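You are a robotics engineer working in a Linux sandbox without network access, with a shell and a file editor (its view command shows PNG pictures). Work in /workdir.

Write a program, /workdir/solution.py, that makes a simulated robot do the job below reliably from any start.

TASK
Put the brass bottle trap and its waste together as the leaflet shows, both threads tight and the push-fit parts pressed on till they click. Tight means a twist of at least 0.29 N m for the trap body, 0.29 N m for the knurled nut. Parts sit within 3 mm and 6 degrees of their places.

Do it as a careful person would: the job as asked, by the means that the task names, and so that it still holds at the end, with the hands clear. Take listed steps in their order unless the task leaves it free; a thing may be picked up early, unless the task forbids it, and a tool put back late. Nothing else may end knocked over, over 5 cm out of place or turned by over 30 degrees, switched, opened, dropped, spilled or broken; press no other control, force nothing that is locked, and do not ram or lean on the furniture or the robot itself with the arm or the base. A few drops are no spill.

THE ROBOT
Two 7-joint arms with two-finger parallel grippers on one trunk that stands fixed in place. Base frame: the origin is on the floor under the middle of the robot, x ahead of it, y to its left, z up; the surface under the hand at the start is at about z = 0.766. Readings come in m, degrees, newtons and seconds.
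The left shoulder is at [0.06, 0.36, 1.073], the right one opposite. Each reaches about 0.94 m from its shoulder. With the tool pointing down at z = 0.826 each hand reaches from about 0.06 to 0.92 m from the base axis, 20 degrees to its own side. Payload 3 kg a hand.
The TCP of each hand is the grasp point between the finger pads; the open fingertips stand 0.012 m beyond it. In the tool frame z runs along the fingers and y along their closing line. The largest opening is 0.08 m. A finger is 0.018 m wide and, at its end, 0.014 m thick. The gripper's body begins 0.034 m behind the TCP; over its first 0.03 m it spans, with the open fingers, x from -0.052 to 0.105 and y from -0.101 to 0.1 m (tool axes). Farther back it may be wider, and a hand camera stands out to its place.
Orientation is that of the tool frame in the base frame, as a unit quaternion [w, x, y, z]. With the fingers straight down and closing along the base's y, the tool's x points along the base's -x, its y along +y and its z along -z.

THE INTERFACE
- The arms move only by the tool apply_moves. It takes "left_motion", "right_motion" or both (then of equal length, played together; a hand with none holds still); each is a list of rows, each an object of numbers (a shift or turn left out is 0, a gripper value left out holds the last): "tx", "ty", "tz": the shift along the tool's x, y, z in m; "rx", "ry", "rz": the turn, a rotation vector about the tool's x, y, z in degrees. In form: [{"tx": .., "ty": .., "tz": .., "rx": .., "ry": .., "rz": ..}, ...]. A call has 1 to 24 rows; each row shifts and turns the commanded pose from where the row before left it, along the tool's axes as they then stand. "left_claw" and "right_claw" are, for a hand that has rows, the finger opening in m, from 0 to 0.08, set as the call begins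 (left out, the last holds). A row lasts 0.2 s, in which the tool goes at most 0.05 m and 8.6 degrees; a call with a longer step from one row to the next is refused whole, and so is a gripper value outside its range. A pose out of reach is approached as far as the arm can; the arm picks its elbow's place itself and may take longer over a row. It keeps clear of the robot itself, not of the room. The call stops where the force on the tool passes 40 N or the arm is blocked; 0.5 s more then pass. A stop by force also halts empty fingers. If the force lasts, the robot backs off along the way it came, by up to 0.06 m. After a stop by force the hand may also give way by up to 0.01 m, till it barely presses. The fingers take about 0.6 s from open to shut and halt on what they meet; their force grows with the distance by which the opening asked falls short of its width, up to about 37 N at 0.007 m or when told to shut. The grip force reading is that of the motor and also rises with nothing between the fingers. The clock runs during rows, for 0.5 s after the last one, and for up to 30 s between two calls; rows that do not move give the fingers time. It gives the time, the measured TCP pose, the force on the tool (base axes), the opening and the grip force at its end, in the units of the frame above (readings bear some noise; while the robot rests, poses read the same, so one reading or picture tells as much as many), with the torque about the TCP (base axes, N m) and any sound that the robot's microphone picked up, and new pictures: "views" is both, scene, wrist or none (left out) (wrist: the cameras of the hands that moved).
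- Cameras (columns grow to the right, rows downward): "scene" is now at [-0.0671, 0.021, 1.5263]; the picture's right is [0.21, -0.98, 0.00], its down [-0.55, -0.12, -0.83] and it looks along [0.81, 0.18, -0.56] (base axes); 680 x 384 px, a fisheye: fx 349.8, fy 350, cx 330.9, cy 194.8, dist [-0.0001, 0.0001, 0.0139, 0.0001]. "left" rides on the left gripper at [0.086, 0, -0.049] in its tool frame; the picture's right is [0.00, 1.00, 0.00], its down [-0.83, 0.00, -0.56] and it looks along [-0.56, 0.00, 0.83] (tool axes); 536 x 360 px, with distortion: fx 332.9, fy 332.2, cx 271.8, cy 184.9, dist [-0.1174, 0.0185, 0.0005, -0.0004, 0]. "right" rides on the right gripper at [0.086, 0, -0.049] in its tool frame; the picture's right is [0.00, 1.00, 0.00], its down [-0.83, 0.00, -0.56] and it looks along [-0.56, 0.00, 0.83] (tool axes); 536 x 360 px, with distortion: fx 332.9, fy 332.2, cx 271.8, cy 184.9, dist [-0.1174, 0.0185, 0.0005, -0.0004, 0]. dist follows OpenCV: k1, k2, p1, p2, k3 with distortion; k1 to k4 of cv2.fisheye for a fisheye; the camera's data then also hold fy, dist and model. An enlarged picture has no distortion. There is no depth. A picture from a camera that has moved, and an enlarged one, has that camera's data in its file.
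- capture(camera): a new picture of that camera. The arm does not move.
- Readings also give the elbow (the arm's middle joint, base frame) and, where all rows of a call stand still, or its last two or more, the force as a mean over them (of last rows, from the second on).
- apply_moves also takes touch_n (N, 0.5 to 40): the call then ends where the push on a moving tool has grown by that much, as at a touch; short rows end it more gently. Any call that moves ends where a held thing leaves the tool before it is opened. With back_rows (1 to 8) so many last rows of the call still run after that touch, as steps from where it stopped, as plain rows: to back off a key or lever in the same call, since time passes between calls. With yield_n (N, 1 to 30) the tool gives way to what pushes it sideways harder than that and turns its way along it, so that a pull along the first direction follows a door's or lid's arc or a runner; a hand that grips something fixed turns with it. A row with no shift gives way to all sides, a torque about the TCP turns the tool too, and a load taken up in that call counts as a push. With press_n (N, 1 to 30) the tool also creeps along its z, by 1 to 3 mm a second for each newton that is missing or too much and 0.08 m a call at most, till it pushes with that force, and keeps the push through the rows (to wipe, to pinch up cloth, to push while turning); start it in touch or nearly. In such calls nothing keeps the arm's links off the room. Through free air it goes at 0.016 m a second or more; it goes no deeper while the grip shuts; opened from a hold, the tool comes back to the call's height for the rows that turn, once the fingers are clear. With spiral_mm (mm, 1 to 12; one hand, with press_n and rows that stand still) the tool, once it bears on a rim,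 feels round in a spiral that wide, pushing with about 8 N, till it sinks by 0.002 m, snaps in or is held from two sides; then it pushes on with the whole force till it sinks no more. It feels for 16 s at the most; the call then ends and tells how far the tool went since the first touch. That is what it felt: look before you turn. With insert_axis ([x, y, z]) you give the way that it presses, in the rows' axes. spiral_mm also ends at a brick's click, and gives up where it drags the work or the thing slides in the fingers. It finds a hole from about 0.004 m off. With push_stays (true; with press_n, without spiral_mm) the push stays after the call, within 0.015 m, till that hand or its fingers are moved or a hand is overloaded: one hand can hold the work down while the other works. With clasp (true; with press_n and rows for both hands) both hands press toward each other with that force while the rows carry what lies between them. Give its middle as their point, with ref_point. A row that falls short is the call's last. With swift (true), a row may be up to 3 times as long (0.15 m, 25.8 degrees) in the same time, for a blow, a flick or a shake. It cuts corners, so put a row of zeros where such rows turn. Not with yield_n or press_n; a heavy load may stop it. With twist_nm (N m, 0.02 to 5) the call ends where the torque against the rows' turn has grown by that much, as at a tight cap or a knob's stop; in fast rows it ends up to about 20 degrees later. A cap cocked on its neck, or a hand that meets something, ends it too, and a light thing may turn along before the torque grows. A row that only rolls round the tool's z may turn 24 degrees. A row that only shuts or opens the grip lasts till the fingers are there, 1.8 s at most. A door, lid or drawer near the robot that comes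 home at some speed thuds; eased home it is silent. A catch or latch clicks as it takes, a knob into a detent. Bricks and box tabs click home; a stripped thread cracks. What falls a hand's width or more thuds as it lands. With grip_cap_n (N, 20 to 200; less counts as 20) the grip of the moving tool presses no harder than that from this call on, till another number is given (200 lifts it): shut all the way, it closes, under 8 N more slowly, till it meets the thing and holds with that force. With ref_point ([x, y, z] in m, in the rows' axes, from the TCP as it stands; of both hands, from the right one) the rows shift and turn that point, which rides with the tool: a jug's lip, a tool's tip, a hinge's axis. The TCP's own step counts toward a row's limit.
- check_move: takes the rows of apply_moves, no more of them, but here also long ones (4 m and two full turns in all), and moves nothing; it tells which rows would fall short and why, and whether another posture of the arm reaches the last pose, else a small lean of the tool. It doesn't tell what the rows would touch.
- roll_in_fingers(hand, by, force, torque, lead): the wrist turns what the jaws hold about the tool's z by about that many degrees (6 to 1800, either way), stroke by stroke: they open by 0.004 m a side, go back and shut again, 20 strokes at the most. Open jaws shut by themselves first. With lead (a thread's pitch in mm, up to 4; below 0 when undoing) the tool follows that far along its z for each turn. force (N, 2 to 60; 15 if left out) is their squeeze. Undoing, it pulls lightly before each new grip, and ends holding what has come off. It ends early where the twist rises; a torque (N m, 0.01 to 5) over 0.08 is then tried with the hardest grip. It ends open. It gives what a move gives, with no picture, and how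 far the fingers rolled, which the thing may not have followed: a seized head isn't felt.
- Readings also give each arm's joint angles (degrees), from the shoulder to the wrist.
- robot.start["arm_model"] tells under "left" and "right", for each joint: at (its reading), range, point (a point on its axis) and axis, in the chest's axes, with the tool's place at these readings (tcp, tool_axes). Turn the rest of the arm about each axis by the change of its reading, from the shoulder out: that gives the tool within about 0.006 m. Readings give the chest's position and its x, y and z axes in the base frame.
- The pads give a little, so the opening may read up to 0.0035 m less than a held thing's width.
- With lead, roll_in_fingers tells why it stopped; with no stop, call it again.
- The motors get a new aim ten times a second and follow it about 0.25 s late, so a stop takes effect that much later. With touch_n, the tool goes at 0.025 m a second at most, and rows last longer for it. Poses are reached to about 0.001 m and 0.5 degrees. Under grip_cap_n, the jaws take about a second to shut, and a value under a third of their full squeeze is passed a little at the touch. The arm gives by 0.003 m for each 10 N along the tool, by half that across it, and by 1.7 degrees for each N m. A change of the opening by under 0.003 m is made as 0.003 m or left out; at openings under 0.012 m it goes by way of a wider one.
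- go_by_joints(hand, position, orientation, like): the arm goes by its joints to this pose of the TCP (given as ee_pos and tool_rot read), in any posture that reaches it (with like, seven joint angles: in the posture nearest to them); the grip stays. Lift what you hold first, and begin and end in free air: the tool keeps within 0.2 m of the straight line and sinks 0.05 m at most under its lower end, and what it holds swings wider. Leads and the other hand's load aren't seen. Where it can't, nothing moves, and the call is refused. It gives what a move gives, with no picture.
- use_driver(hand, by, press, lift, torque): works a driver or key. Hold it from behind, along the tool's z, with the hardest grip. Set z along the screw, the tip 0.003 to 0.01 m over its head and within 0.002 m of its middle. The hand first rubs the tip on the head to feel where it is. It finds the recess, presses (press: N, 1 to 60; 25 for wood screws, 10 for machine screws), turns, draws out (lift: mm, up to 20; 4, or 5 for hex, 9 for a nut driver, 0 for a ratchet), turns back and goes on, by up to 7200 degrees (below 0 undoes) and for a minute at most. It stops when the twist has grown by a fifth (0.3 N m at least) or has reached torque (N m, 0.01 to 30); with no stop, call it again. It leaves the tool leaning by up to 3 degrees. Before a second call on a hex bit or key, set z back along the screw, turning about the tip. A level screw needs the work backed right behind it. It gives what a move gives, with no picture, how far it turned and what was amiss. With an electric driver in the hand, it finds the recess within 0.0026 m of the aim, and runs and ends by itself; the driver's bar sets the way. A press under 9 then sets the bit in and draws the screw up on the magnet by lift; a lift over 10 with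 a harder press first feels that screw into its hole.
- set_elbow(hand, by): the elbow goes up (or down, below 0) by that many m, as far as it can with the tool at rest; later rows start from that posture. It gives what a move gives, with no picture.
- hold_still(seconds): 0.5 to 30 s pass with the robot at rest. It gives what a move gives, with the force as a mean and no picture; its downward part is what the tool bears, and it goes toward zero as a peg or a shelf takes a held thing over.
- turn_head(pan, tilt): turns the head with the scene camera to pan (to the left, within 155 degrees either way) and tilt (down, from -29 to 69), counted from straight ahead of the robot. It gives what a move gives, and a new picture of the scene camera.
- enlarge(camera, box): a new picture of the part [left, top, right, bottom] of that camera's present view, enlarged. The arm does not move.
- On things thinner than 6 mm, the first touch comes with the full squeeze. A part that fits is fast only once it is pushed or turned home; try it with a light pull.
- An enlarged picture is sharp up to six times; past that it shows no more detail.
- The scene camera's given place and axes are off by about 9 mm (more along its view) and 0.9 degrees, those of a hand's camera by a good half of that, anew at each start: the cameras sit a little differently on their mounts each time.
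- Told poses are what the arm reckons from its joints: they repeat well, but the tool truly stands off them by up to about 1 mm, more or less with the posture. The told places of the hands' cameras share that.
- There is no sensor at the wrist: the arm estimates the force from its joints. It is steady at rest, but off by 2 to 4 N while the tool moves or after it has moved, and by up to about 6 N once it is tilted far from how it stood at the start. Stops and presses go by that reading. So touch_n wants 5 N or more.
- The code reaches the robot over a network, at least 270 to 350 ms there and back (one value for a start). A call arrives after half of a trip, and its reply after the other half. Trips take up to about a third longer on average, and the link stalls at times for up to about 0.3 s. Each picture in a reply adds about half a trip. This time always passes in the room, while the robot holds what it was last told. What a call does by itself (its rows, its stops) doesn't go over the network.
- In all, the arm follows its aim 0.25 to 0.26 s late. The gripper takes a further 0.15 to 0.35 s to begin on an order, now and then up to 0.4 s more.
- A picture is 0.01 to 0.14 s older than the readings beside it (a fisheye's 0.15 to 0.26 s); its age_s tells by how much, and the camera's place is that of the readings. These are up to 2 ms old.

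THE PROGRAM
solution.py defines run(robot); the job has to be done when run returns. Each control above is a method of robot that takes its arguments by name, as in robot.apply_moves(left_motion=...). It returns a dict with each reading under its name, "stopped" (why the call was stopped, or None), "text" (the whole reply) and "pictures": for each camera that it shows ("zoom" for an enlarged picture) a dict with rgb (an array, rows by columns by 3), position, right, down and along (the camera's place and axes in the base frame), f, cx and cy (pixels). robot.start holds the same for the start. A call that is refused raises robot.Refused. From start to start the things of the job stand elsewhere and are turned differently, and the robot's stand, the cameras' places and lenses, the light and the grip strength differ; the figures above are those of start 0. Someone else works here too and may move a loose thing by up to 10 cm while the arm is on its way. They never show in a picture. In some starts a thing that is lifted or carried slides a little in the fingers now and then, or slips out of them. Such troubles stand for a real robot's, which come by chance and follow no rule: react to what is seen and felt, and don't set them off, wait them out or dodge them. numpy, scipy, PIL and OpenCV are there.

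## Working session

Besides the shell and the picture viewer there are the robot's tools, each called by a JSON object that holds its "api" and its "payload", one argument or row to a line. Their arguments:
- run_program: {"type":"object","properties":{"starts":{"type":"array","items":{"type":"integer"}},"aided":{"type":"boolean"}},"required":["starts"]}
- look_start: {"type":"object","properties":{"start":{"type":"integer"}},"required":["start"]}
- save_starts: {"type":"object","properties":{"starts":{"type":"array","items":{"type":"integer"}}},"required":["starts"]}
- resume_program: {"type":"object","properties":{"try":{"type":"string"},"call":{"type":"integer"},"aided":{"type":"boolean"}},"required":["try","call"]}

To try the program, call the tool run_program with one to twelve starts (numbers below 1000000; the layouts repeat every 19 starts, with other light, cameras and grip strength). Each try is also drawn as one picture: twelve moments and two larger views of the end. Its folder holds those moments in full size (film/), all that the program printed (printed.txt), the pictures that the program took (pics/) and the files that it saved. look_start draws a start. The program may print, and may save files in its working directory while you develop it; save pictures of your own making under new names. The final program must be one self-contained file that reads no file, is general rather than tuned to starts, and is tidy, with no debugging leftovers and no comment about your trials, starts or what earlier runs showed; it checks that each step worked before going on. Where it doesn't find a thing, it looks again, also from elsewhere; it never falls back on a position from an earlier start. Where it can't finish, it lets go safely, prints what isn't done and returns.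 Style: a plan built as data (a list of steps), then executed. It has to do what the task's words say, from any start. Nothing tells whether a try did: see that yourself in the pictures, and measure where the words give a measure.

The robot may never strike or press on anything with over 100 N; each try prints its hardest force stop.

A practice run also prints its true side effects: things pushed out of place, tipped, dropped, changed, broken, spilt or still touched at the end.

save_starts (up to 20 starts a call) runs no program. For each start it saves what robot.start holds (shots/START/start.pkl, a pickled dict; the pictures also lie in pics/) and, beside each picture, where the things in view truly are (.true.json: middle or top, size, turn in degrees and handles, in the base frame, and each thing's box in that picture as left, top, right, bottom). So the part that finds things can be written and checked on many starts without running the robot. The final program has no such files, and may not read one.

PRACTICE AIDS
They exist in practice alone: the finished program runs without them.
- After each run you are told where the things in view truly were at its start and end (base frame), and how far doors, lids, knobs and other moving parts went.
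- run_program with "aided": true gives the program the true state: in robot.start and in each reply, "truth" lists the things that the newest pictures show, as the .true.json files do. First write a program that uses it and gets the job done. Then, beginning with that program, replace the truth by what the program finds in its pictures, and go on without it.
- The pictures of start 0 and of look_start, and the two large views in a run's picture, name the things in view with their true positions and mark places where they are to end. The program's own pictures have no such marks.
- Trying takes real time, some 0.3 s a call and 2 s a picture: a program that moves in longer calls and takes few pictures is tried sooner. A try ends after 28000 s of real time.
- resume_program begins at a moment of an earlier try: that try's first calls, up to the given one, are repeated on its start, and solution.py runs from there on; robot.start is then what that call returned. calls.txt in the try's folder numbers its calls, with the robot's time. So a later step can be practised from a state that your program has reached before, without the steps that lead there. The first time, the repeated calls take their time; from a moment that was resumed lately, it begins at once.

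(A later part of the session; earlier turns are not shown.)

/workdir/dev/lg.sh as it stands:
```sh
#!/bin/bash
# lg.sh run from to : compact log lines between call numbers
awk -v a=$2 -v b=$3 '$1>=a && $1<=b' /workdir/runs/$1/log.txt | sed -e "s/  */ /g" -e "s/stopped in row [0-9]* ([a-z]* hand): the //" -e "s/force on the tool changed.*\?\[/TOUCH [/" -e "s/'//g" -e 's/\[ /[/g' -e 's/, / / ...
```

```bash
cd /workdir; dev/lg.sh 017_start9 0 160 230
```

```text
 0 0 ===== 0 find the bottle cpu 1
 1 2 apply l 7 [329.8 428.9 1080.5] y-0.0 l0.3 F [-0.3 0.0 1.2] M [-0.01 -0.09 -0.02] w79.9 q [-7 -53 -7 161 -6 72 -9] 
 2 5 apply r 9 [329.4 -429.9 1079.8] y0.1 l0.3 F [-0.2 0.2 2.9] M [0.06 0.03 0.07] w79.9 q [-5 -53 -8 161 -7 72 -8] 
 4 6 ===== 1 measure the bottles place cpu 19
 5 29 go_by r 0 [607.7 59.9 977.6] y1.8 l0.3 F [-0.3 -0.4 2.2] M [0.08 -0.12 0.07] w79.9 q [32 30 6 90 -4 60 38] 
 7 33 go_by r 0 [680.9 76.9 927.6] y-58.2 l0.3 F [-1.8 0.4 2.2] M [-0.12 -0.25 0.07] w79.9 q [42 48 -11 68 9 65 89] 
 9 37 go_by r 0 [680.9 76.7 928. ] y62.0 l0.0 F [-2.1 -0.2 2.0] M [0.03 -0.27 0.03] w79.9 q [32 48 5 68 -4 65 -25] 
 11 41 go_by r 0 [680.9 76.6 882.4] y2.1 l0.1 F [-1.7 -0.3 2.7] M [0.0 -0.15 0.11] w79.9 q [38 51 -4 69 4 60 31] 
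 12 41 CAL right 0.63 0.59 0.59 0.59 kit [682.07 75.87 763. ] 0.16 [-2.08 -1.8 5.24] [-0.57 0.27 0. ] TRUE [0.683 0.075 0.816] yaw -90.0 tilt 0 z [0.775 0.858]
 12 41 CAL right 0.63 0.61 0.59 0.61 kit [681.93 76.05 763. ] 0.19 [-1.98 -1.58 5.09] [-0.56 0.3 0.12] TRUE [0.683 0.075 0.816] yaw -90.0 tilt 0 z [0.775 0.858]
 13 49 go_by r 0 [329.7 -430. 1079.9] y-0.1 l0.2 F [-1.0 -0.4 2.2] M [0.19 -0.16 0.07] w79.9 q [-3 -53 -10 161 -9 72 -6] 
 14 52 go_by l 0 [632.1 75.8 977.7] y0.3 l0.3 F [-0.7 0.5 0.6] M [-0.09 -0.11 0.08] w79.9 q [24 21 3 104 -1 55 28] 
 16 56 go_by l 0 [693.5 75. 928.4] y-59.7 l0.1 F [0.2 0.3 0.5] M [-0.01 -0.03 0.04] w79.9 q [19 34 6 91 -4 55 -33] 
 18 61 go_by l 0 [694. 74.7 928.2] y60.3 l0.1 F [0.0 -0.5 1.3] M [0.11 0.04 0.04] w79.9 q [36 35 -14 91 10 56 79] 
 20 65 go_by l 0 [693.7 74.8 882.4] y0.0 l0.3 F [-1.2 -0.9 1.0] M [0.05 -0.11 0.11] w79.9 q [30 38 -6 92 5 50 22] 
 21 65 CAL left 0.62 0.60 0.62 0.62 kit [684.24 74.3 763. ] -0.52 [-0.66 -4.56 1.47] [0.65 0.02 -0.33] TRUE [0.683 0.075 0.816] yaw -90.0 tilt 0 z [0.775 0.858]
 21 65 CAL left 0.62 0.60 0.61 0.62 kit [684.13 74.57 763. ] -0.07 [-0.17 -5.76 1.31] [0.35 -0.05 -0.86] TRUE [0.683 0.075 0.816] yaw -90.0 tilt 0 z [0.775 0.858]
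 22 70 go_by l 0 [683.5 75.2 877.7] y0.2 l0.3 F [-1.3 0.3 0.9] M [-0.03 -0.08 0.12] w79.9 q [30 37 -6 95 5 49 22] 
 23 72 apply l 1 {_claw: 0.03} [683.5 75. 877.9] y0.2 l0.3 F [-0.9 0.3 1.3] M [-0.01 -0.07 0.13] w30.3 q [30 37 -6 95 5 49 22] 
 24 74 apply l 23 {touch_n: 6} [683.5 74.7 870.6] y0.2 l0.3 F [0.0 -0.4 1.3] M [-0.08 0.07 0.14] w30.3 q [30 38 -6 95 5 48 22] force on the tool changed by as much 
 25 75 apply l 19 {touch_n: 6} [683.6 74.5 870.6] y0.1 l0.3 F [0.3 -0.9 0.8] M [0.0 0.03 0.14] w30.3 q [30 38 -6 95 5 48 22] force on the tool changed by as much 
 26 76 apply l 1 [683.9 74.5 877.9] y0.2 l0.3 F [0.2 -1.1 0.2] M [0.08 0.05 0.01] w30.3 q [30 37 -6 95 5 49 22] 
 26 76 TOUCH lift 12.2
 26 76 ===== 2 find the parts cpu 32
 27 78 apply l 1 [683.8 75.2 907.2] y0.1 l0.4 F [0.7 0.2 1.6] M [-0.03 0.06 0.03] w30.3 q [30 34 -6 94 4 52 22] 
 28 81 go_by l 0 [330.1 430. 1080.2] y-0.1 l0.3 F [0.5 -0.7 1.4] M [-0.05 0.04 0.0] w30.3 q [-3 -53 -10 161 -9 72 -6] 
 33 83 SURVEY black seal mid [632.14 204.68 785.7 ] lean 0.0 head 0.0 foot 783.2
 33 83 SURVEY trap body mid [779.09 233.29 808.2 ] lean 0.0 head -79.7 foot 775.2
 33 83 SURVEY inlet tube mid [846.07 179.62 830.2 ] lean 0.0 head 0.0 foot 775.2
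 33 83 SURVEY blue washer mid [704.48 213.79 786.7 ] lean 0.0 head 0.0 foot 783.2
 33 83 SURVEY knurled nut mid [722.97 -110.26 784.7 ] lean 0.0 head 0.0 foot 775.2
 33 83 SURVEY waste body mid [638.93 -47.18 800.2 ] lean 0.0 head 0.0 foot 775.2
 33 83 SURVEY white seal mid [640.56 -135.36 786.2 ] lean 0.0 head 0.0 foot 783.2
 33 83 SURVEY flange mid [642.62 -223.49 784.2 ] lean 0.0 head 0.0 foot 775.2
 33 83 SURVEY hair catcher mid [719.64 -37.66 793.2 ] lean 0.0 head 0.0 foot 775.2
 33 83 SURVEY dome mid [725.19 -198.11 783.7 ] lean 0.0 head 0.0 foot 775.2
 33 83 ===== 3 put the black seal on the bottle cpu 187
 34 118 go_by l 0 [620.4 183.9 878. ] y-29.8 l0.2 F [-0.7 0.1 0.5] M [-0.06 -0.06 0.04] w30.3 q [16 22 2 119 -1 38 -11] 
 35 120 apply l 1 {_claw: 0.0189} [620.4 184.3 878.2] y-29.8 l0.3 F [-0.9 -0.1 0.6] M [-0.01 -0.06 0.02] w19.4 q [16 22 2 119 -1 38 -11] 
 36 120 EXAMINE black seal 0.72 0.76 mid [629.4 209.51 785.7 ] lean 0.0 head 0.0 foot 783.2 TRUE [0.628 0.21 0.785] yaw -90.0 tilt 0 z [0.783 0.788]
 37 122 apply l 2 [617.3 189.1 824.3] y-29.8 l0.3 F [-0.5 0.1 2.9] M [-0.05 -0.12 0.05] w19.4 q [16 28 2 120 -2 32 -12] 
 38 122 EXAMINE black seal 0.72 0.75 mid [630.27 209.73 785.7 ] lean 0.0 head 0.0 foot 783.2 TRUE [0.628 0.21 0.785] yaw -90.0 tilt 0 z [0.783 0.788]
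 39 124 apply l 1 [618.3 188.9 824.2] y-29.8 l0.3 F [-0.4 0.2 2.3] M [-0.06 -0.11 0.04] w19.4 q [16 28 2 120 -2 32 -12] 
 40 127 apply l 7 {touch_n: 7} [618.2 189.2 798.4] y-29.8 l0.3 F [1.4 0.0 2.4] M [0.0 0.14 0.07] w19.4 q [17 31 0 119 -1 29 -12] 
 41 128 apply l 1 {grip_cap_n: 20 _claw: 0.0} [617.3 188.6 798.5] y-29.7 l0.2 F [-1.9 -0.6 3.0] M [-0.01 0.18 0.05] w4.8 q [17 31 0 119 -1 30 -12] 
 42 130 apply l 3 [617.9 189.4 828. ] y-29.8 l0.2 F [-1.1 -0.1 0.4] M [-0.17 -0.09 0.06] w4.8 q [17 28 0 120 -1 32 -12] 
 43 133 apply l 2 [618.1 189.5 888.9] y-29.8 l0.2 F [-1.1 0.7 0.5] M [-0.1 -0.09 0.06] w4.8 q [16 20 0 120 -1 39 -12] 
 44 135 go_by l 0 [665.8 59.4 908.1] y-50.2 l0.1 F [-0.1 -0.7 0.7] M [-0.02 -0.04 0.04] w4.8 q [21 33 6 97 -4 51 -21] 
 45 135 LOCATE bottle 0.60 kit [683.99 74.68 775.2 ] moved [-0.14 0.11] fine [0.01 -0.02] TRUE [0.683 0.075 0.816] yaw -90.0 tilt 0 z [0.775 0.858]
 45 135 LINEUP black seal 0.71 0.61 0.73 in-hand change [2.51 -0.12 1.19] foot [2.6 -0.03 1.19] [2.18 -1.95 -0.05] mid [686.42 74.38 896.95] lean 2.8 head -20.2 foot 894.5 TRUE [0.684 0.075 0.897] yaw -114.0 tilt 2 z [0.893 0.9]
 46 138 apply l 3 [664. 60.4 876.1] y-50.1 l3.0 F [0.5 -0.2 1.1] M [-0.01 -0.04 0.03] w4.8 q [21 36 6 97 -1 48 -24] 
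 47 141 apply l 8 {touch_n: 6} [663.9 60.1 870.9] y-50.1 l2.9 F [-0.5 0.5 5.0] M [-0.07 -0.07 0.13] w4.8 q [21 36 6 97 -1 48 -24] 
 48 142 apply l 1 {_claw: 0.0139} [663.5 59.6 871. ] y-50.1 l2.8 F [-0.7 0.6 6.0] M [0.0 -0.07 0.14] w13.6 q [21 36 6 97 -1 48 -24] 
 49 144 apply l 4 [665.7 62.4 929. ] y-50.2 l2.9 F [0.7 -0.1 0.8] M [0.01 0.11 0.04] w13.9 q [20 31 6 96 -1 54 -24] 
 50 144 LOCATE bottle 0.60 kit [683.93 74.84 775.2 ] moved [-0.06 0.16] fine [-0.08 0.1 ] TRUE [0.683 0.075 0.816] yaw -90.0 tilt 0 z [0.775 0.858]
 50 144 INSPECT black seal 0.65 0.69 0.68 0.66 mid [682.98 75.08 845.73] lean 0.0 head -20.1 foot 843.2 height 68.0 TRUE [0.682 0.075 0.843] yaw -114.0 tilt 0 z [0.841 0.846]
 51 152 go_by l 0 [683.5 75.3 905.4] y-90.2 l0.1 F [-0.1 -0.6 1.4] M [-0.04 -0.13 0.13] w13.9 q [16 35 9 94 -7 51 -62] 
 52 153 apply l 1 {_claw: 0.0454} [683.5 75.1 905.6] y-90.0 l0.1 F [-0.1 -0.2 1.4] M [-0.11 -0.15 0.09] w45.9 q [16 34 9 94 -7 51 -62] 
 53 153 LOCATE bottle 0.60 kit [684.55 74.35 775.2 ] moved [0.62 -0.48] fine [0.12 0.04] TRUE [0.683 0.075 0.816] yaw -90.0 tilt 0 z [0.775 0.858]
 54 156 apply l 3 [684.7 74.1 870. ] y-90.2 l0.2 F [-2.6 1.2 8.4] M [-0.06 0.16 0.02] w46.2 q [17 38 9 94 -7 48 -61] 
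 55 160 apply l 22 {touch_n: 12} [684.4 74.1 858.7] y-90.0 l0.1 F [-0.3 0.1 1.0] M [-0.11 0.0 0.13] w45.9 q [17 39 9 94 -8 47 -61] force on the tool changed by as muc 
 56 161 apply l 1 [684. 74.4 865.1] y-90.0 l0.1 F [-0.9 -0.2 0.5] M [-0.04 -0.14 0.02] w45.9 q [17 38 9 95 -8 48 -61] 
 57 162 apply l 2 [684.3 74.8 925.3] y-90.0 l0.1 F [-0.5 -1.6 0.6] M [0.1 -0.09 0.16] w45.9 q [16 33 10 94 -7 54 -62] 
 57 162 PRESSED black seal
 58 162 LOCATE bottle 0.61 kit [684.03 74.68 775.2 ] moved [-0.52 0.32] fine [0. 0.01] TRUE [0.683 0.075 0.816] yaw -90.0 tilt 0 z [0.775 0.858]
 58 162 INSPECT black seal 0.71 0.71 0.70 0.71 mid [683.48 75.85 845.85] lean 0.0 head -20.1 foot 843.4 height 68.2 TRUE [0.682 0.075 0.843] yaw -114.0 tilt 0 z [0.841 0.846]
 59 171 go_by l 0 [683.8 74.5 906.4] y-0.2 l0.1 F [0.0 -0.7 1.5] M [0.01 0.0 0.06] w45.9 q [29 34 -5 94 4 52 22] 
 60 171 LOCATE bottle 0.63 kit [684.35 74.82 775.2 ] moved [0.32 0.14] fine [0.02 -0.02] TRUE [0.683 0.075 0.816] yaw -90.0 tilt 0 z [0.775 0.858]
 61 174 apply l 3 [684.2 74.6 865.8] y-0.1 l0.2 F [0.4 -1.2 0.6] M [0.08 0.08 -0.02] w45.9 q [28 38 -4 94 4 48 22] 
 62 178 apply l 22 {touch_n: 12} [685. 74.6 858.5] y-0.1 l0.1 F [0.0 -0.8 0.8] M [0.08 0.06 0.07] w45.9 q [28 39 -4 94 4 47 22] force on the tool changed by as muc 
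 63 179 apply l 1 [684.6 74.8 865.5] y-0.1 l0.2 F [-0.2 -1.6 -1.0] M [0.13 -0.06 0.01] w45.9 q [28 38 -4 94 4 48 22] 
 64 180 apply l 2 [684. 75. 925.5] y-0.1 l0.1 F [1.2 0.0 0.1] M [-0.02 0.13 -0.04] w45.9 q [28 33 -5 94 3 54 22] 
 64 180 PRESSED black seal
 65 180 LOCATE bottle 0.62 kit [683.95 74.3 775.2 ] moved [-0.4 -0.52] fine [-0.06 0. ] TRUE [0.683 0.075 0.816] yaw -90.0 tilt 0 z [0.775 0.858]
 65 180 INSPECT black seal 0.64 0.65 0.58 0.64 mid [683.18 74.57 845.23] lean 0.0 head -20.1 foot 842.7 height 67.5 TRUE [0.682 0.075 0.843] yaw -114.0 tilt 0 z [0.841 0.846]
 65 180 ===== 4 put the trap body on the bottle cpu 210
 66 192 go_by l 0 [779.1 233.3 921.6] y-39.9 l0.3 F [0.5 0.1 1.4] M [-0.15 -0.02 0.13] w45.9 q [16 42 -8 79 6 60 -33] 
 67 194 apply l 1 {_claw: 0.0548} [779.2 233.2 921.8] y-39.8 l0.2 F [0.6 0.2 1.1] M [-0.18 0.0 0.13] w54.7 q [16 42 -8 79 6 59 -33] 
 68 194 EXAMINE trap body 0.60 0.57 0.58 0.56 0.55 0.52 0.49 0.53 0.50 0.57 0.56 0.56 0.64 mid [784.41 238.81 808.2 ] lean 0.0 head -90.4 foot 775.2 TRUE [0.783 0.224 0.808] yaw -90.0 tilt 0 z [0.775 0.841]
 69 201 apply l 2 [784.6 238.8 867.9] y-50.6 l0.3 F [-0.4 -0.3 0.9] M [-0.03 -0.07 0.07] w54.7 q [14 47 -6 79 5 54 -44] 
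 70 201 EXAMINE trap body 0.58 0.58 0.54 0.48 0.51 0.49 0.45 0.27 0.27 0.58 0.55 0.50 0.60 mid [784.18 239.71 808.2 ] lean 0.0 head -90.6 foot 775.2 TRUE [0.783 0.224 0.808] yaw -90.0 tilt 0 z [0.775 0.841]
 71 208 apply l 1 [784. 240. 867.9] y-50.3 l0.2 F [0.0 -0.4 0.5] M [-0.08 0.01 -0.01] w54.7 q [14 46 -6 79 5 54 -44] 
 72 210 apply l 7 {touch_n: 7} [783.9 239.7 842.1] y-50.3 l0.2 F [-0.9 -0.4 1.1] M [-0.03 -0.12 0.06] w54.7 q [14 49 -5 79 5 52 -44] 
 73 212 apply l 1 {grip_cap_n: 200 _claw: 0.0} [783.6 239. 841.9] y-50.7 l0.1 F [-3.8 -0.9 1.9] M [-0.03 -0.09 0.04] w40.5 q [14 49 -5 79 5 52 -44] 
 74 213 apply l 3 [783.6 239.4 871.8] y-50.7 l0.0 F [0.1 -0.5 -4.2] M [0.11 -0.09 0.02] w40.5 q [14 46 -5 79 5 55 -44] 
 75 216 apply l 1 [784.1 239.9 899.3] y-50.7 l0.1 F [-0.6 -0.4 -4.9] M [0.06 -0.02 0.13] w40.5 q [13 44 -5 79 4 58 -44] 
 76 217 go_by l 0 [683.7 74.3 959.5] y-39.8 l0.3 F [0.0 -0.5 -4.1] M [-0.02 0.05 0.07] w40.5 q [21 30 4 92 -3 58 -14] 
 77 217 LOCATE bottle 0.58 kit [683.82 74.08 775.2 ] moved [-0.13 -0.22] fine [-0.12 0. ] TRUE [0.683 0.075 0.816] yaw -90.0 tilt 0 z [0.775 0.858]
 77 217 LINEUP trap body 0.57 0.50 0.58 in-hand change [1.91 -0.68 0. ] foot [1.39 -0.93 0.01] [-0.43 0.91 -0. ] mid [685.51 73.73 926. ] lean 1.1 head -79.8 foot 893.0 TRUE [0.686 0.059 0.926] yaw -79.0 tilt 0 z [0.892 0.959]
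 78 221 apply l 3 [681. 74.7 927.1] y-39.9 l0.8 F [0.6 -0.3 -2.5] M [-0.1 0.03 0.15] w40.5 q [21 32 4 95 -4 53 -13] 
 79 223 apply l 7 {touch_n: 8} [682.9 74.2 919. ] y-39.9 l0.7 F [3.8 -2.8 3.0] M [-0.29 0.25 0.16] w40.5 q [21 33 4 95 -3 52 -13] 
 80 226 apply l 1 {_claw: 0.0498} [682.9 74.2 919. ] y-39.9 l0.6 F [0.8 -0.7 1.3] M [-0.11 0.07 0.13] w49.6 q [21 33 4 95 -3 52 -13] 
 81 227 apply l 3 [680.6 74.5 975.6] y-39.9 l1.1 F [0.2 -0.3 -0.2] M [-0.02 -0.04 -0.01] w49.6 q [21 28 4 94 -3 58 -13] 
 82 227 LOCATE bottle 0.60 kit [684.08 74.17 775.2 ] moved [0.26 0.09] fine [-0.54 0.44] TRUE [0.683 0.075 0.816] yaw -90.0 tilt 0 z [0.775 0.858]
 82 227 INSPECT trap body 0.61 0.62 0.63 0.62 mid [684.88 73.34 884.78] lean 0.0 head -79.7 foot 851.8 height 76.6 TRUE [0.686 0.059 0.885] yaw -80.0 tilt 0 z [0.852 0.918]
 82 227 ===== 5 screw the trap body tight cpu 233
 83 240 go_by l 0 [683.7 74.5 969.1] y30.0 l0.1 F [-0.4 -0.7 1.1] M [0.05 -0.04 0.1] w49.6 q [31 30 -8 92 5 59 52] 
 84 241 apply l 1 {_claw: 0.0508} [683.8 74.6 969.1] y29.8 l0.1 F [-0.3 -0.4 0.9] M [0.01 -0.03 0.12] w49.6 q [31 30 -8 92 5 59 52] 
 85 241 LOCATE trap body 0.59 kit [684.58 74.35 775.2 ] moved [0.51 0.18] fine [0.04 -0.12] TRUE [0.686 0.059 0.885] yaw -80.0 tilt 0 z [0.852 0.918]
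 86 245 apply l 11 {touch_n: 8} [683.8 74.2 919.2] y29.8 l0.1 F [0.1 -0.7 0.8] M [0.02 0.02 0.07] w49.6 q [31 34 -8 94 6 53 51] 
 87 247 apply l 1 {grip_cap_n: 200 _claw: 0.0} [683.3 74.9 919.3] y29.9 l0.2 F [-1.4 1.7 1.0] M [0.08 -0.02 0.08] w40.5 q [31 34 -8 94 5 53 51] 
 88 251 apply l 15 {twist_nm: 0.5} [682.4 74.2 918.5] y-150.5 l0.1 F [-8.2 0.8 4.1] M [0.13 -0.04 0.15] w40.5 q [4 36 24 94 -17 54 -116] 
 89 253 apply l 1 {_claw: 0.0508} [682.4 74.2 918.5] y-150.7 l0.0 F [-0.6 -1.1 1.0] M [0.12 -0.02 0.08] w50.3 q [4 36 24 94 -17 54 -116] 
 90 256 apply l 9 [684.3 74.7 917.9] y30.3 l0.0 F [1.8 -0.3 0.6] M [-0.09 0.21 0.03] w50.3 q [30 34 -6 94 4 53 52] 
 91 258 apply l 1 {grip_cap_n: 200 _claw: 0.0} [684. 75.1 918. ] y30.0 l0.1 F [0.2 2.6 1.2] M [-0.23 0.12 0.08] w40.5 q [30 34 -6 94 4 53 52] 
 92 262 apply l 15 {twist_nm: 0.5} [682.3 73.8 916.9] y-150.5 l0.2 F [-6.7 1.2 6.4] M [-0.05 -0.03 0.18] w40.5 q [3 36 26 94 -18 55 -115] 
 93 264 apply l 1 {_claw: 0.0508} [682.3 74. 916.7] y-150.7 l0.2 F [0.3 0.2 1.9] M [-0.04 -0.01 0.16] w51.3 q [3 36 26 94 -18 55 -115] 
 94 266 apply l 9 [683.9 73.6 916. ] y30.3 l0.1 F [-0.2 -1.4 0.5] M [0.05 -0.1 0.16] w51.3 q [29 34 -5 94 4 52 53] 
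 95 268 apply l 1 {grip_cap_n: 200 _claw: 0.0} [683.8 74.5 916.9] y29.9 l0.0 F [-0.4 -0.8 3.0] M [0.18 -0.11 0.04] w40.1 q [29 34 -5 94 4 53 52] 
 96 272 apply l 15 {twist_nm: 0.5} [683. 74.2 916. ] y-150.3 l0.1 F [-4.0 0.4 4.5] M [0.15 -0.18 0.12] w40.1 q [2 36 27 94 -19 54 -114] 
 97 274 apply l 1 {_claw: 0.0508} [682.9 74.1 915.9] y-150.5 l0.0 F [-1.0 -1.1 0.9] M [0.14 -0.17 0.08] w51.0 q [2 36 27 94 -19 54 -115] 
 98 277 apply l 9 [684.5 75. 914.5] y30.3 l0.2 F [0.0 -1.3 0.3] M [0.06 -0.05 0.03] w51.0 q [28 34 -4 94 3 53 53] 
 99 279 apply l 1 {grip_cap_n: 200 _claw: 0.0} [684.3 74.8 914.7] y29.8 l0.2 F [-1.1 0.2 0.3] M [0.05 -0.04 0.01] w40.1 q [28 34 -4 94 3 53 53] 
 100 282 apply l 15 {twist_nm: 0.5} [682.4 73.8 914.1] y-150.5 l0.2 F [-7.3 0.3 4.1] M [-0.1 0.0 0.09] w40.1 q [2 37 28 94 -20 54 -114] 
 101 284 apply l 1 {_claw: 0.0508} [682.4 73.9 914.1] y-150.7 l0.2 F [0.3 -0.2 0.8] M [-0.09 0.06 0.07] w51.0 q [2 37 28 94 -20 54 -114] 
 102 287 apply l 9 [684. 73.8 913.5] y30.3 l0.2 F [0.8 -0.2 0.4] M [-0.12 0.07 -0.03] w51.0 q [28 34 -4 94 2 52 53] 
 103 289 apply l 1 {grip_cap_n: 200 _claw: 0.0} [683.8 74.3 913.5] y29.8 l0.3 F [-0.9 1.7 0.8] M [-0.11 0.07 0.05] w40.1 q [28 34 -4 94 2 53 53] 
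 104 293 apply l 15 {twist_nm: 0.5} [683.2 74. 912.6] y-150.5 l0.2 F [-3.6 0.4 3.8] M [-0.04 -0.06 0.13] w40.1 q [1 37 28 94 -20 54 -114] 
 105 295 apply l 1 {_claw: 0.0508} [683.2 74.1 912.6] y-150.6 l0.3 F [0.1 -0.2 1.1] M [-0.03 -0.05 0.15] w51.3 q [1 37 28 94 -20 54 -114] 
 106 298 apply l 9 [684.3 73.8 911.6] y30.1 l0.3 F [-0.5 1.3 2.1] M [-0.24 -0.17 0.16] w51.3 q [27 34 -3 94 2 52 53] 
 107 299 apply l 1 {grip_cap_n: 200 _claw: 0.0} [684.1 74.3 911.9] y29.8 l0.2 F [-1.1 1.1 2.3] M [-0.18 -0.23 0.07] w40.8 q [27 34 -3 94 2 52 53] 
 108 303 apply l 13 {twist_nm: 0.5} [683.3 73.6 910.9] y-123.9 l0.2 F [-3.2 0.3 1.6] M [0.03 0.02 -0.03] w40.8 q [5 36 24 94 -17 54 -89] 
 109 304 apply l 1 {_claw: 0.0508} [684.4 73.8 910.8] y-123.4 l0.2 F [0.3 0.2 0.9] M [-0.07 0.07 -0.05] w50.7 q [5 37 24 93 -17 54 -89] 
 110 306 apply l 1 {grip_cap_n: 200 _claw: 0.0} [683.6 74.5 910.8] y-123.4 l0.3 F [-3.3 1.1 1.7] M [-0.01 0.09 -0.05] w40.8 q [5 36 24 94 -17 54 -89] 
 111 309 apply l 11 {twist_nm: 0.45} [683.6 74.5 910.6] y-150.0 l0.2 F [-2.9 -0.2 1.4] M [-0.04 -0.11 0.03] w40.8 q [1 38 28 93 -21 54 -113] 
 112 311 apply l 3 [683.6 74.5 910.6] y-150.0 l0.2 F [-3.2 -0.1 1.8] M [-0.06 -0.13 0.04] w40.8 q [1 38 28 93 -21 54 -113] 
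 113 312 apply l 1 {_claw: 0.0508} [683.7 74.5 910.6] y-150.0 l0.2 F [0.1 -0.4 1.0] M [-0.04 -0.12 -0.01] w50.7 q [1 38 28 93 -21 54 -113] 
 114 314 apply l 3 [683.6 74.5 910.6] y-150.0 l0.2 F [0.2 -0.4 1.1] M [-0.08 -0.08 0.02] w50.7 q [1 38 28 93 -21 54 -113] 
 114 314 TWIST 0.02 turned 1081.7
 115 317 apply l 9 [684.4 73.8 910.8] y30.2 l0.1 F [-0.8 -0.3 1.5] M [-0.01 -0.17 -0.04] w50.7 q [27 34 -3 94 2 52 54] 
 116 319 apply l 1 {grip_cap_n: 200 _claw: 0.0} [683.9 74.6 910.5] y30.0 l0.1 F [-1.4 0.1 1.3] M [-0.07 -0.23 0.01] w40.8 q [27 34 -3 94 2 52 53] 
 117 323 apply l 24 {twist_nm: 0.45} [684. 74.3 910.4] y5.2 l0.1 F [0.3 -0.2 1.4] M [0.0 -0.08 -0.25] w40.1 q [23 34 2 94 -1 52 30] torque grew by the amount asked; th 
 118 324 apply l 3 [684. 74.3 910.4] y5.7 l0.1 F [0.0 -0.1 1.3] M [0.04 -0.12 -0.15] w40.1 q [23 34 1 94 -1 52 31] 
 119 326 apply l 1 {_claw: 0.0508} [683.9 74.3 910.4] y6.3 l0.1 F [0.0 -0.5 1.1] M [0.04 -0.06 0.07] w51.3 q [24 34 1 94 -1 52 31] 
 120 327 apply l 3 [684. 74.3 910.4] y6.3 l0.1 F [0.0 -0.3 1.1] M [0.0 -0.08 0.07] w51.3 q [24 34 1 94 -1 52 31] 
 120 327 TWIST -0.22 turned 1106.5
 121 329 apply l 1 {grip_cap_n: 200 _claw: 0.0} [684. 74.3 910.4] y6.3 l0.1 F [0.0 -0.2 1.2] M [0.05 -0.07 0.08] w40.1 q [24 34 1 94 -1 52 31] 
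 122 330 apply l 24 {twist_nm: 0.45} [684. 74.4 910.4] y3.6 l0.2 F [-1.1 -0.7 1.1] M [0.05 -0.01 -0.33] w40.1 q [23 34 2 94 -1 52 29] torque grew by the amount asked; the 
 123 332 apply l 3 [684. 74.4 910.4] y3.7 l0.2 F [-0.6 -0.7 1.1] M [0.09 -0.06 -0.31] w40.1 q [23 34 2 94 -1 52 29] 
 124 333 apply l 1 {_claw: 0.0508} [683.9 74.3 910.4] y4.2 l0.2 F [-0.7 -1.0 1.2] M [0.02 -0.03 0.03] w51.3 q [23 34 2 94 -1 52 30] 
 125 335 apply l 3 [684. 74.4 910.4] y4.2 l0.2 F [-0.7 -0.9 1.2] M [0.05 -0.04 0.05] w51.3 q [23 34 2 94 -1 52 30] 
 125 335 TWIST -0.36 turned 1108.1
 126 336 apply l 1 {grip_cap_n: 200 _claw: 0.0} [684. 74.4 910.4] y4.2 l0.2 F [-0.6 -0.9 1.2] M [0.05 0.0 0.01] w40.1 q [23 34 2 94 -1 52 30] 
 127 338 apply l 24 {twist_nm: 0.45} [683.9 74.4 910.5] y1.9 l0.1 F [-0.6 -0.3 1.4] M [-0.1 -0.02 -0.34] w40.1 q [23 34 2 94 -1 52 27] torque grew by the amount asked; the 
 128 339 apply l 3 [683.9 74.4 910.5] y2.1 l0.1 F [-0.1 -0.1 1.2] M [-0.02 -0.07 -0.26] w40.1 q [23 34 2 94 -1 52 27] 
 129 340 apply l 1 {_claw: 0.0508} [683.9 74.4 910.4] y2.5 l0.1 F [-0.3 -0.2 1.5] M [0.0 -0.08 0.05] w51.3 q [23 34 2 94 -1 52 28] 
 130 342 apply l 3 [683.9 74.4 910.5] y2.6 l0.1 F [-0.5 -0.3 1.6] M [0.01 -0.09 0.04] w51.3 q [23 34 2 94 -1 52 28] 
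 130 342 TWIST -0.30 turned 1109.7
 131 344 apply l 1 {grip_cap_n: 200 _claw: 0.0} [683.9 74.4 910.5] y2.5 l0.1 F [-0.3 -0.2 1.5] M [0.03 -0.09 0.04] w40.1 q [23 34 2 94 -1 52 28] 
 132 345 apply l 24 {twist_nm: 0.45} [683.5 74.6 910.5] y0.8 l0.2 F [-0.7 0.3 1.0] M [0.04 0.09 -0.03] w40.1 q [23 34 2 94 -2 52 26] torque grew by the amount asked; the 
 133 347 apply l 3 [683.6 74.5 910.5] y1.0 l0.2 F [0.0 0.0 1.0] M [0.1 0.06 0.11] w40.1 q [23 34 2 94 -2 52 26] 
 134 348 apply l 1 {_claw: 0.0508} [683.6 74.5 910.6] y1.0 l0.2 F [0.5 -0.1 1.0] M [0.02 0.1 0.1] w51.3 q [23 34 2 94 -2 52 26] 
 135 350 apply l 3 [683.6 74.6 910.5] y1.0 l0.2 F [0.4 0.0 1.0] M [0.02 0.1 0.09] w51.3 q [23 34 2 94 -2 52 26] 
 135 350 TWIST 0.02 turned 1110.8
 136 352 apply l 1 {grip_cap_n: 200 _claw: 0.0} [683.6 74.5 910.5] y1.0 l0.2 F [0.4 -0.1 1.1] M [0.02 0.11 0.11] w40.1 q [23 34 2 94 -2 52 26] 
 137 353 apply l 24 {twist_nm: 0.45} [683.7 74.6 910.6] y0.1 l0.3 F [0.5 -0.4 1.1] M [0.12 -0.08 -0.06] w40.1 q [23 34 2 94 -2 52 26] torque grew by the amount asked; the 
 138 355 apply l 3 [683.7 74.6 910.6] y0.1 l0.4 F [1.5 -0.8 1.3] M [0.14 -0.07 -0.06] w40.5 q [23 34 2 94 -2 52 26] 
 139 356 apply l 1 {_claw: 0.0508} [683.7 74.6 910.6] y0.1 l0.4 F [0.6 -0.5 1.1] M [0.06 -0.02 0.03] w51.3 q [23 34 2 94 -2 52 26] 
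 140 358 apply l 3 [683.7 74.6 910.6] y0.1 l0.4 F [0.6 -0.3 1.1] M [0.04 -0.01 0.01] w51.3 q [23 34 2 94 -2 52 26] 
 140 358 TWIST -0.07 turned 1111.5
 141 360 apply l 1 {grip_cap_n: 200 _claw: 0.0} [683.7 74.6 910.6] y0.1 l0.4 F [0.6 -0.5 1.2] M [0.02 -0.02 0.03] w40.5 q [23 34 2 94 -2 52 26] 
 142 361 apply l 24 {twist_nm: 0.45} [684.2 74.5 910.7] y-0.8 l0.2 F [0.2 -1.2 1.7] M [0.07 -0.18 -0.1] w40.5 q [22 34 3 94 -2 52 25] torque grew by the amount asked; the 
 143 362 apply l 3 [684.1 74.5 910.7] y-0.8 l0.2 F [0.9 -1.3 1.7] M [-0.06 -0.17 0.0] w40.5 q [22 34 3 94 -2 52 25] 
 144 364 apply l 1 {_claw: 0.0508} [684.1 74.5 910.7] y-0.8 l0.2 F [-0.6 -0.7 1.6] M [0.06 -0.16 0.0] w50.3 q [22 34 3 94 -2 52 25] 
 145 365 apply l 3 [684.1 74.5 910.7] y-0.8 l0.2 F [-0.6 -0.7 1.5] M [0.07 -0.15 0.01] w50.3 q [22 34 3 94 -2 52 25] 
 145 365 TWIST -0.01 turned 1112.4
 146 367 apply l 1 {grip_cap_n: 200 _claw: 0.0} [684.1 74.5 910.7] y-0.7 l0.2 F [-0.6 -0.8 1.6] M [0.1 -0.14 0.03] w40.5 q [22 34 3 94 -2 52 25] 
 147 369 apply l 24 {twist_nm: 0.45} [684. 74.5 910.8] y-1.0 l0.4 F [-1.4 -0.9 1.4] M [0.23 -0.04 0.02] w40.5 q [22 34 3 94 -2 52 25] torque grew by the amount asked; the 
 148 370 apply l 3 [684. 74.5 910.8] y-1.0 l0.4 F [-1.2 -1.3 1.7] M [0.22 -0.08 0.03] w40.5 q [22 34 3 94 -2 52 25] 
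 149 371 apply l 1 {_claw: 0.0508} [684. 74.5 910.8] y-1.0 l0.4 F [-0.9 -1.2 1.5] M [0.12 -0.05 0.06] w50.3 q [22 34 3 94 -2 52 25] 
 150 373 apply l 3 [684. 74.5 910.8] y-1.0 l0.4 F [-0.9 -1.3 1.5] M [0.12 -0.06 0.07] w50.3 q [22 34 3 94 -2 52 25] 
 150 373 TWIST -0.04 turned 1112.7
 151 375 apply l 1 {grip_cap_n: 200 _claw: 0.0} [684. 74.5 910.8] y-1.0 l0.4 F [-1.0 -1.3 1.5] M [0.1 -0.02 0.08] w40.5 q [22 34 3 94 -2 52 25] 
 152 376 apply l 24 {twist_nm: 0.45} [684.6 74.5 911. ] y-1.9 l0.1 F [-0.5 -1.8 1.9] M [0.18 -0.12 -0.03] w40.5 q [22 34 3 94 -2 52 24] torque grew by the amount asked; the 
 153 378 apply l 3 [684.6 74.5 911. ] y-1.9 l0.1 F [0.3 -2.1 2.1] M [0.23 -0.13 -0.08] w40.5 q [22 34 3 94 -2 52 24] 
 154 379 apply l 1 {_claw: 0.0508} [683.7 74.4 911.2] y-1.9 l0.4 F [-0.2 -1.7 1.5] M [0.12 0.04 0.05] w50.7 q [22 34 3 94 -2 53 24] 
 155 380 apply l 3 [683.8 74.4 911.1] y-1.9 l0.4 F [-0.3 -1.7 1.5] M [0.09 0.04 0.07] w50.7 q [22 34 3 94 -2 52 24] 
 155 380 TWIST -0.15 turned 1113.6
 156 382 apply l 1 {grip_cap_n: 200 _claw: 0.0} [683.8 74.5 911.2] y-1.8 l0.3 F [-0.3 -1.5 1.5] M [0.04 0.02 0.06] w40.5 q [22 34 3 94 -2 53 24] 
 157 384 apply l 24 {twist_nm: 0.45} [683.8 74.5 911.3] y-2.7 l0.4 F [0.7 -0.2 1.5] M [0.05 0.09 -0.05] w40.5 q [22 34 3 94 -2 53 23] torque grew by the amount asked; the 
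 158 385 apply l 3 [683.8 74.5 911.3] y-2.7 l0.4 F [1.1 -0.5 2.0] M [0.01 0.1 -0.03] w40.5 q [22 34 3 94 -2 53 23] 
 159 386 apply l 1 {_claw: 0.0508} [683.7 74.5 911.2] y-2.7 l0.4 F [0.2 -0.5 1.5] M [0.04 0.11 0.09] w50.7 q [22 34 3 94 -2 53 23] 
 160 388 apply l 3 [683.8 74.5 911.3] y-2.7 l0.4 F [0.2 -0.5 1.5] M [0.03 0.13 0.08] w50.7 q [22 34 3 94 -2 53 23] 
 160 388 TWIST -0.11 turned 1114.4
```

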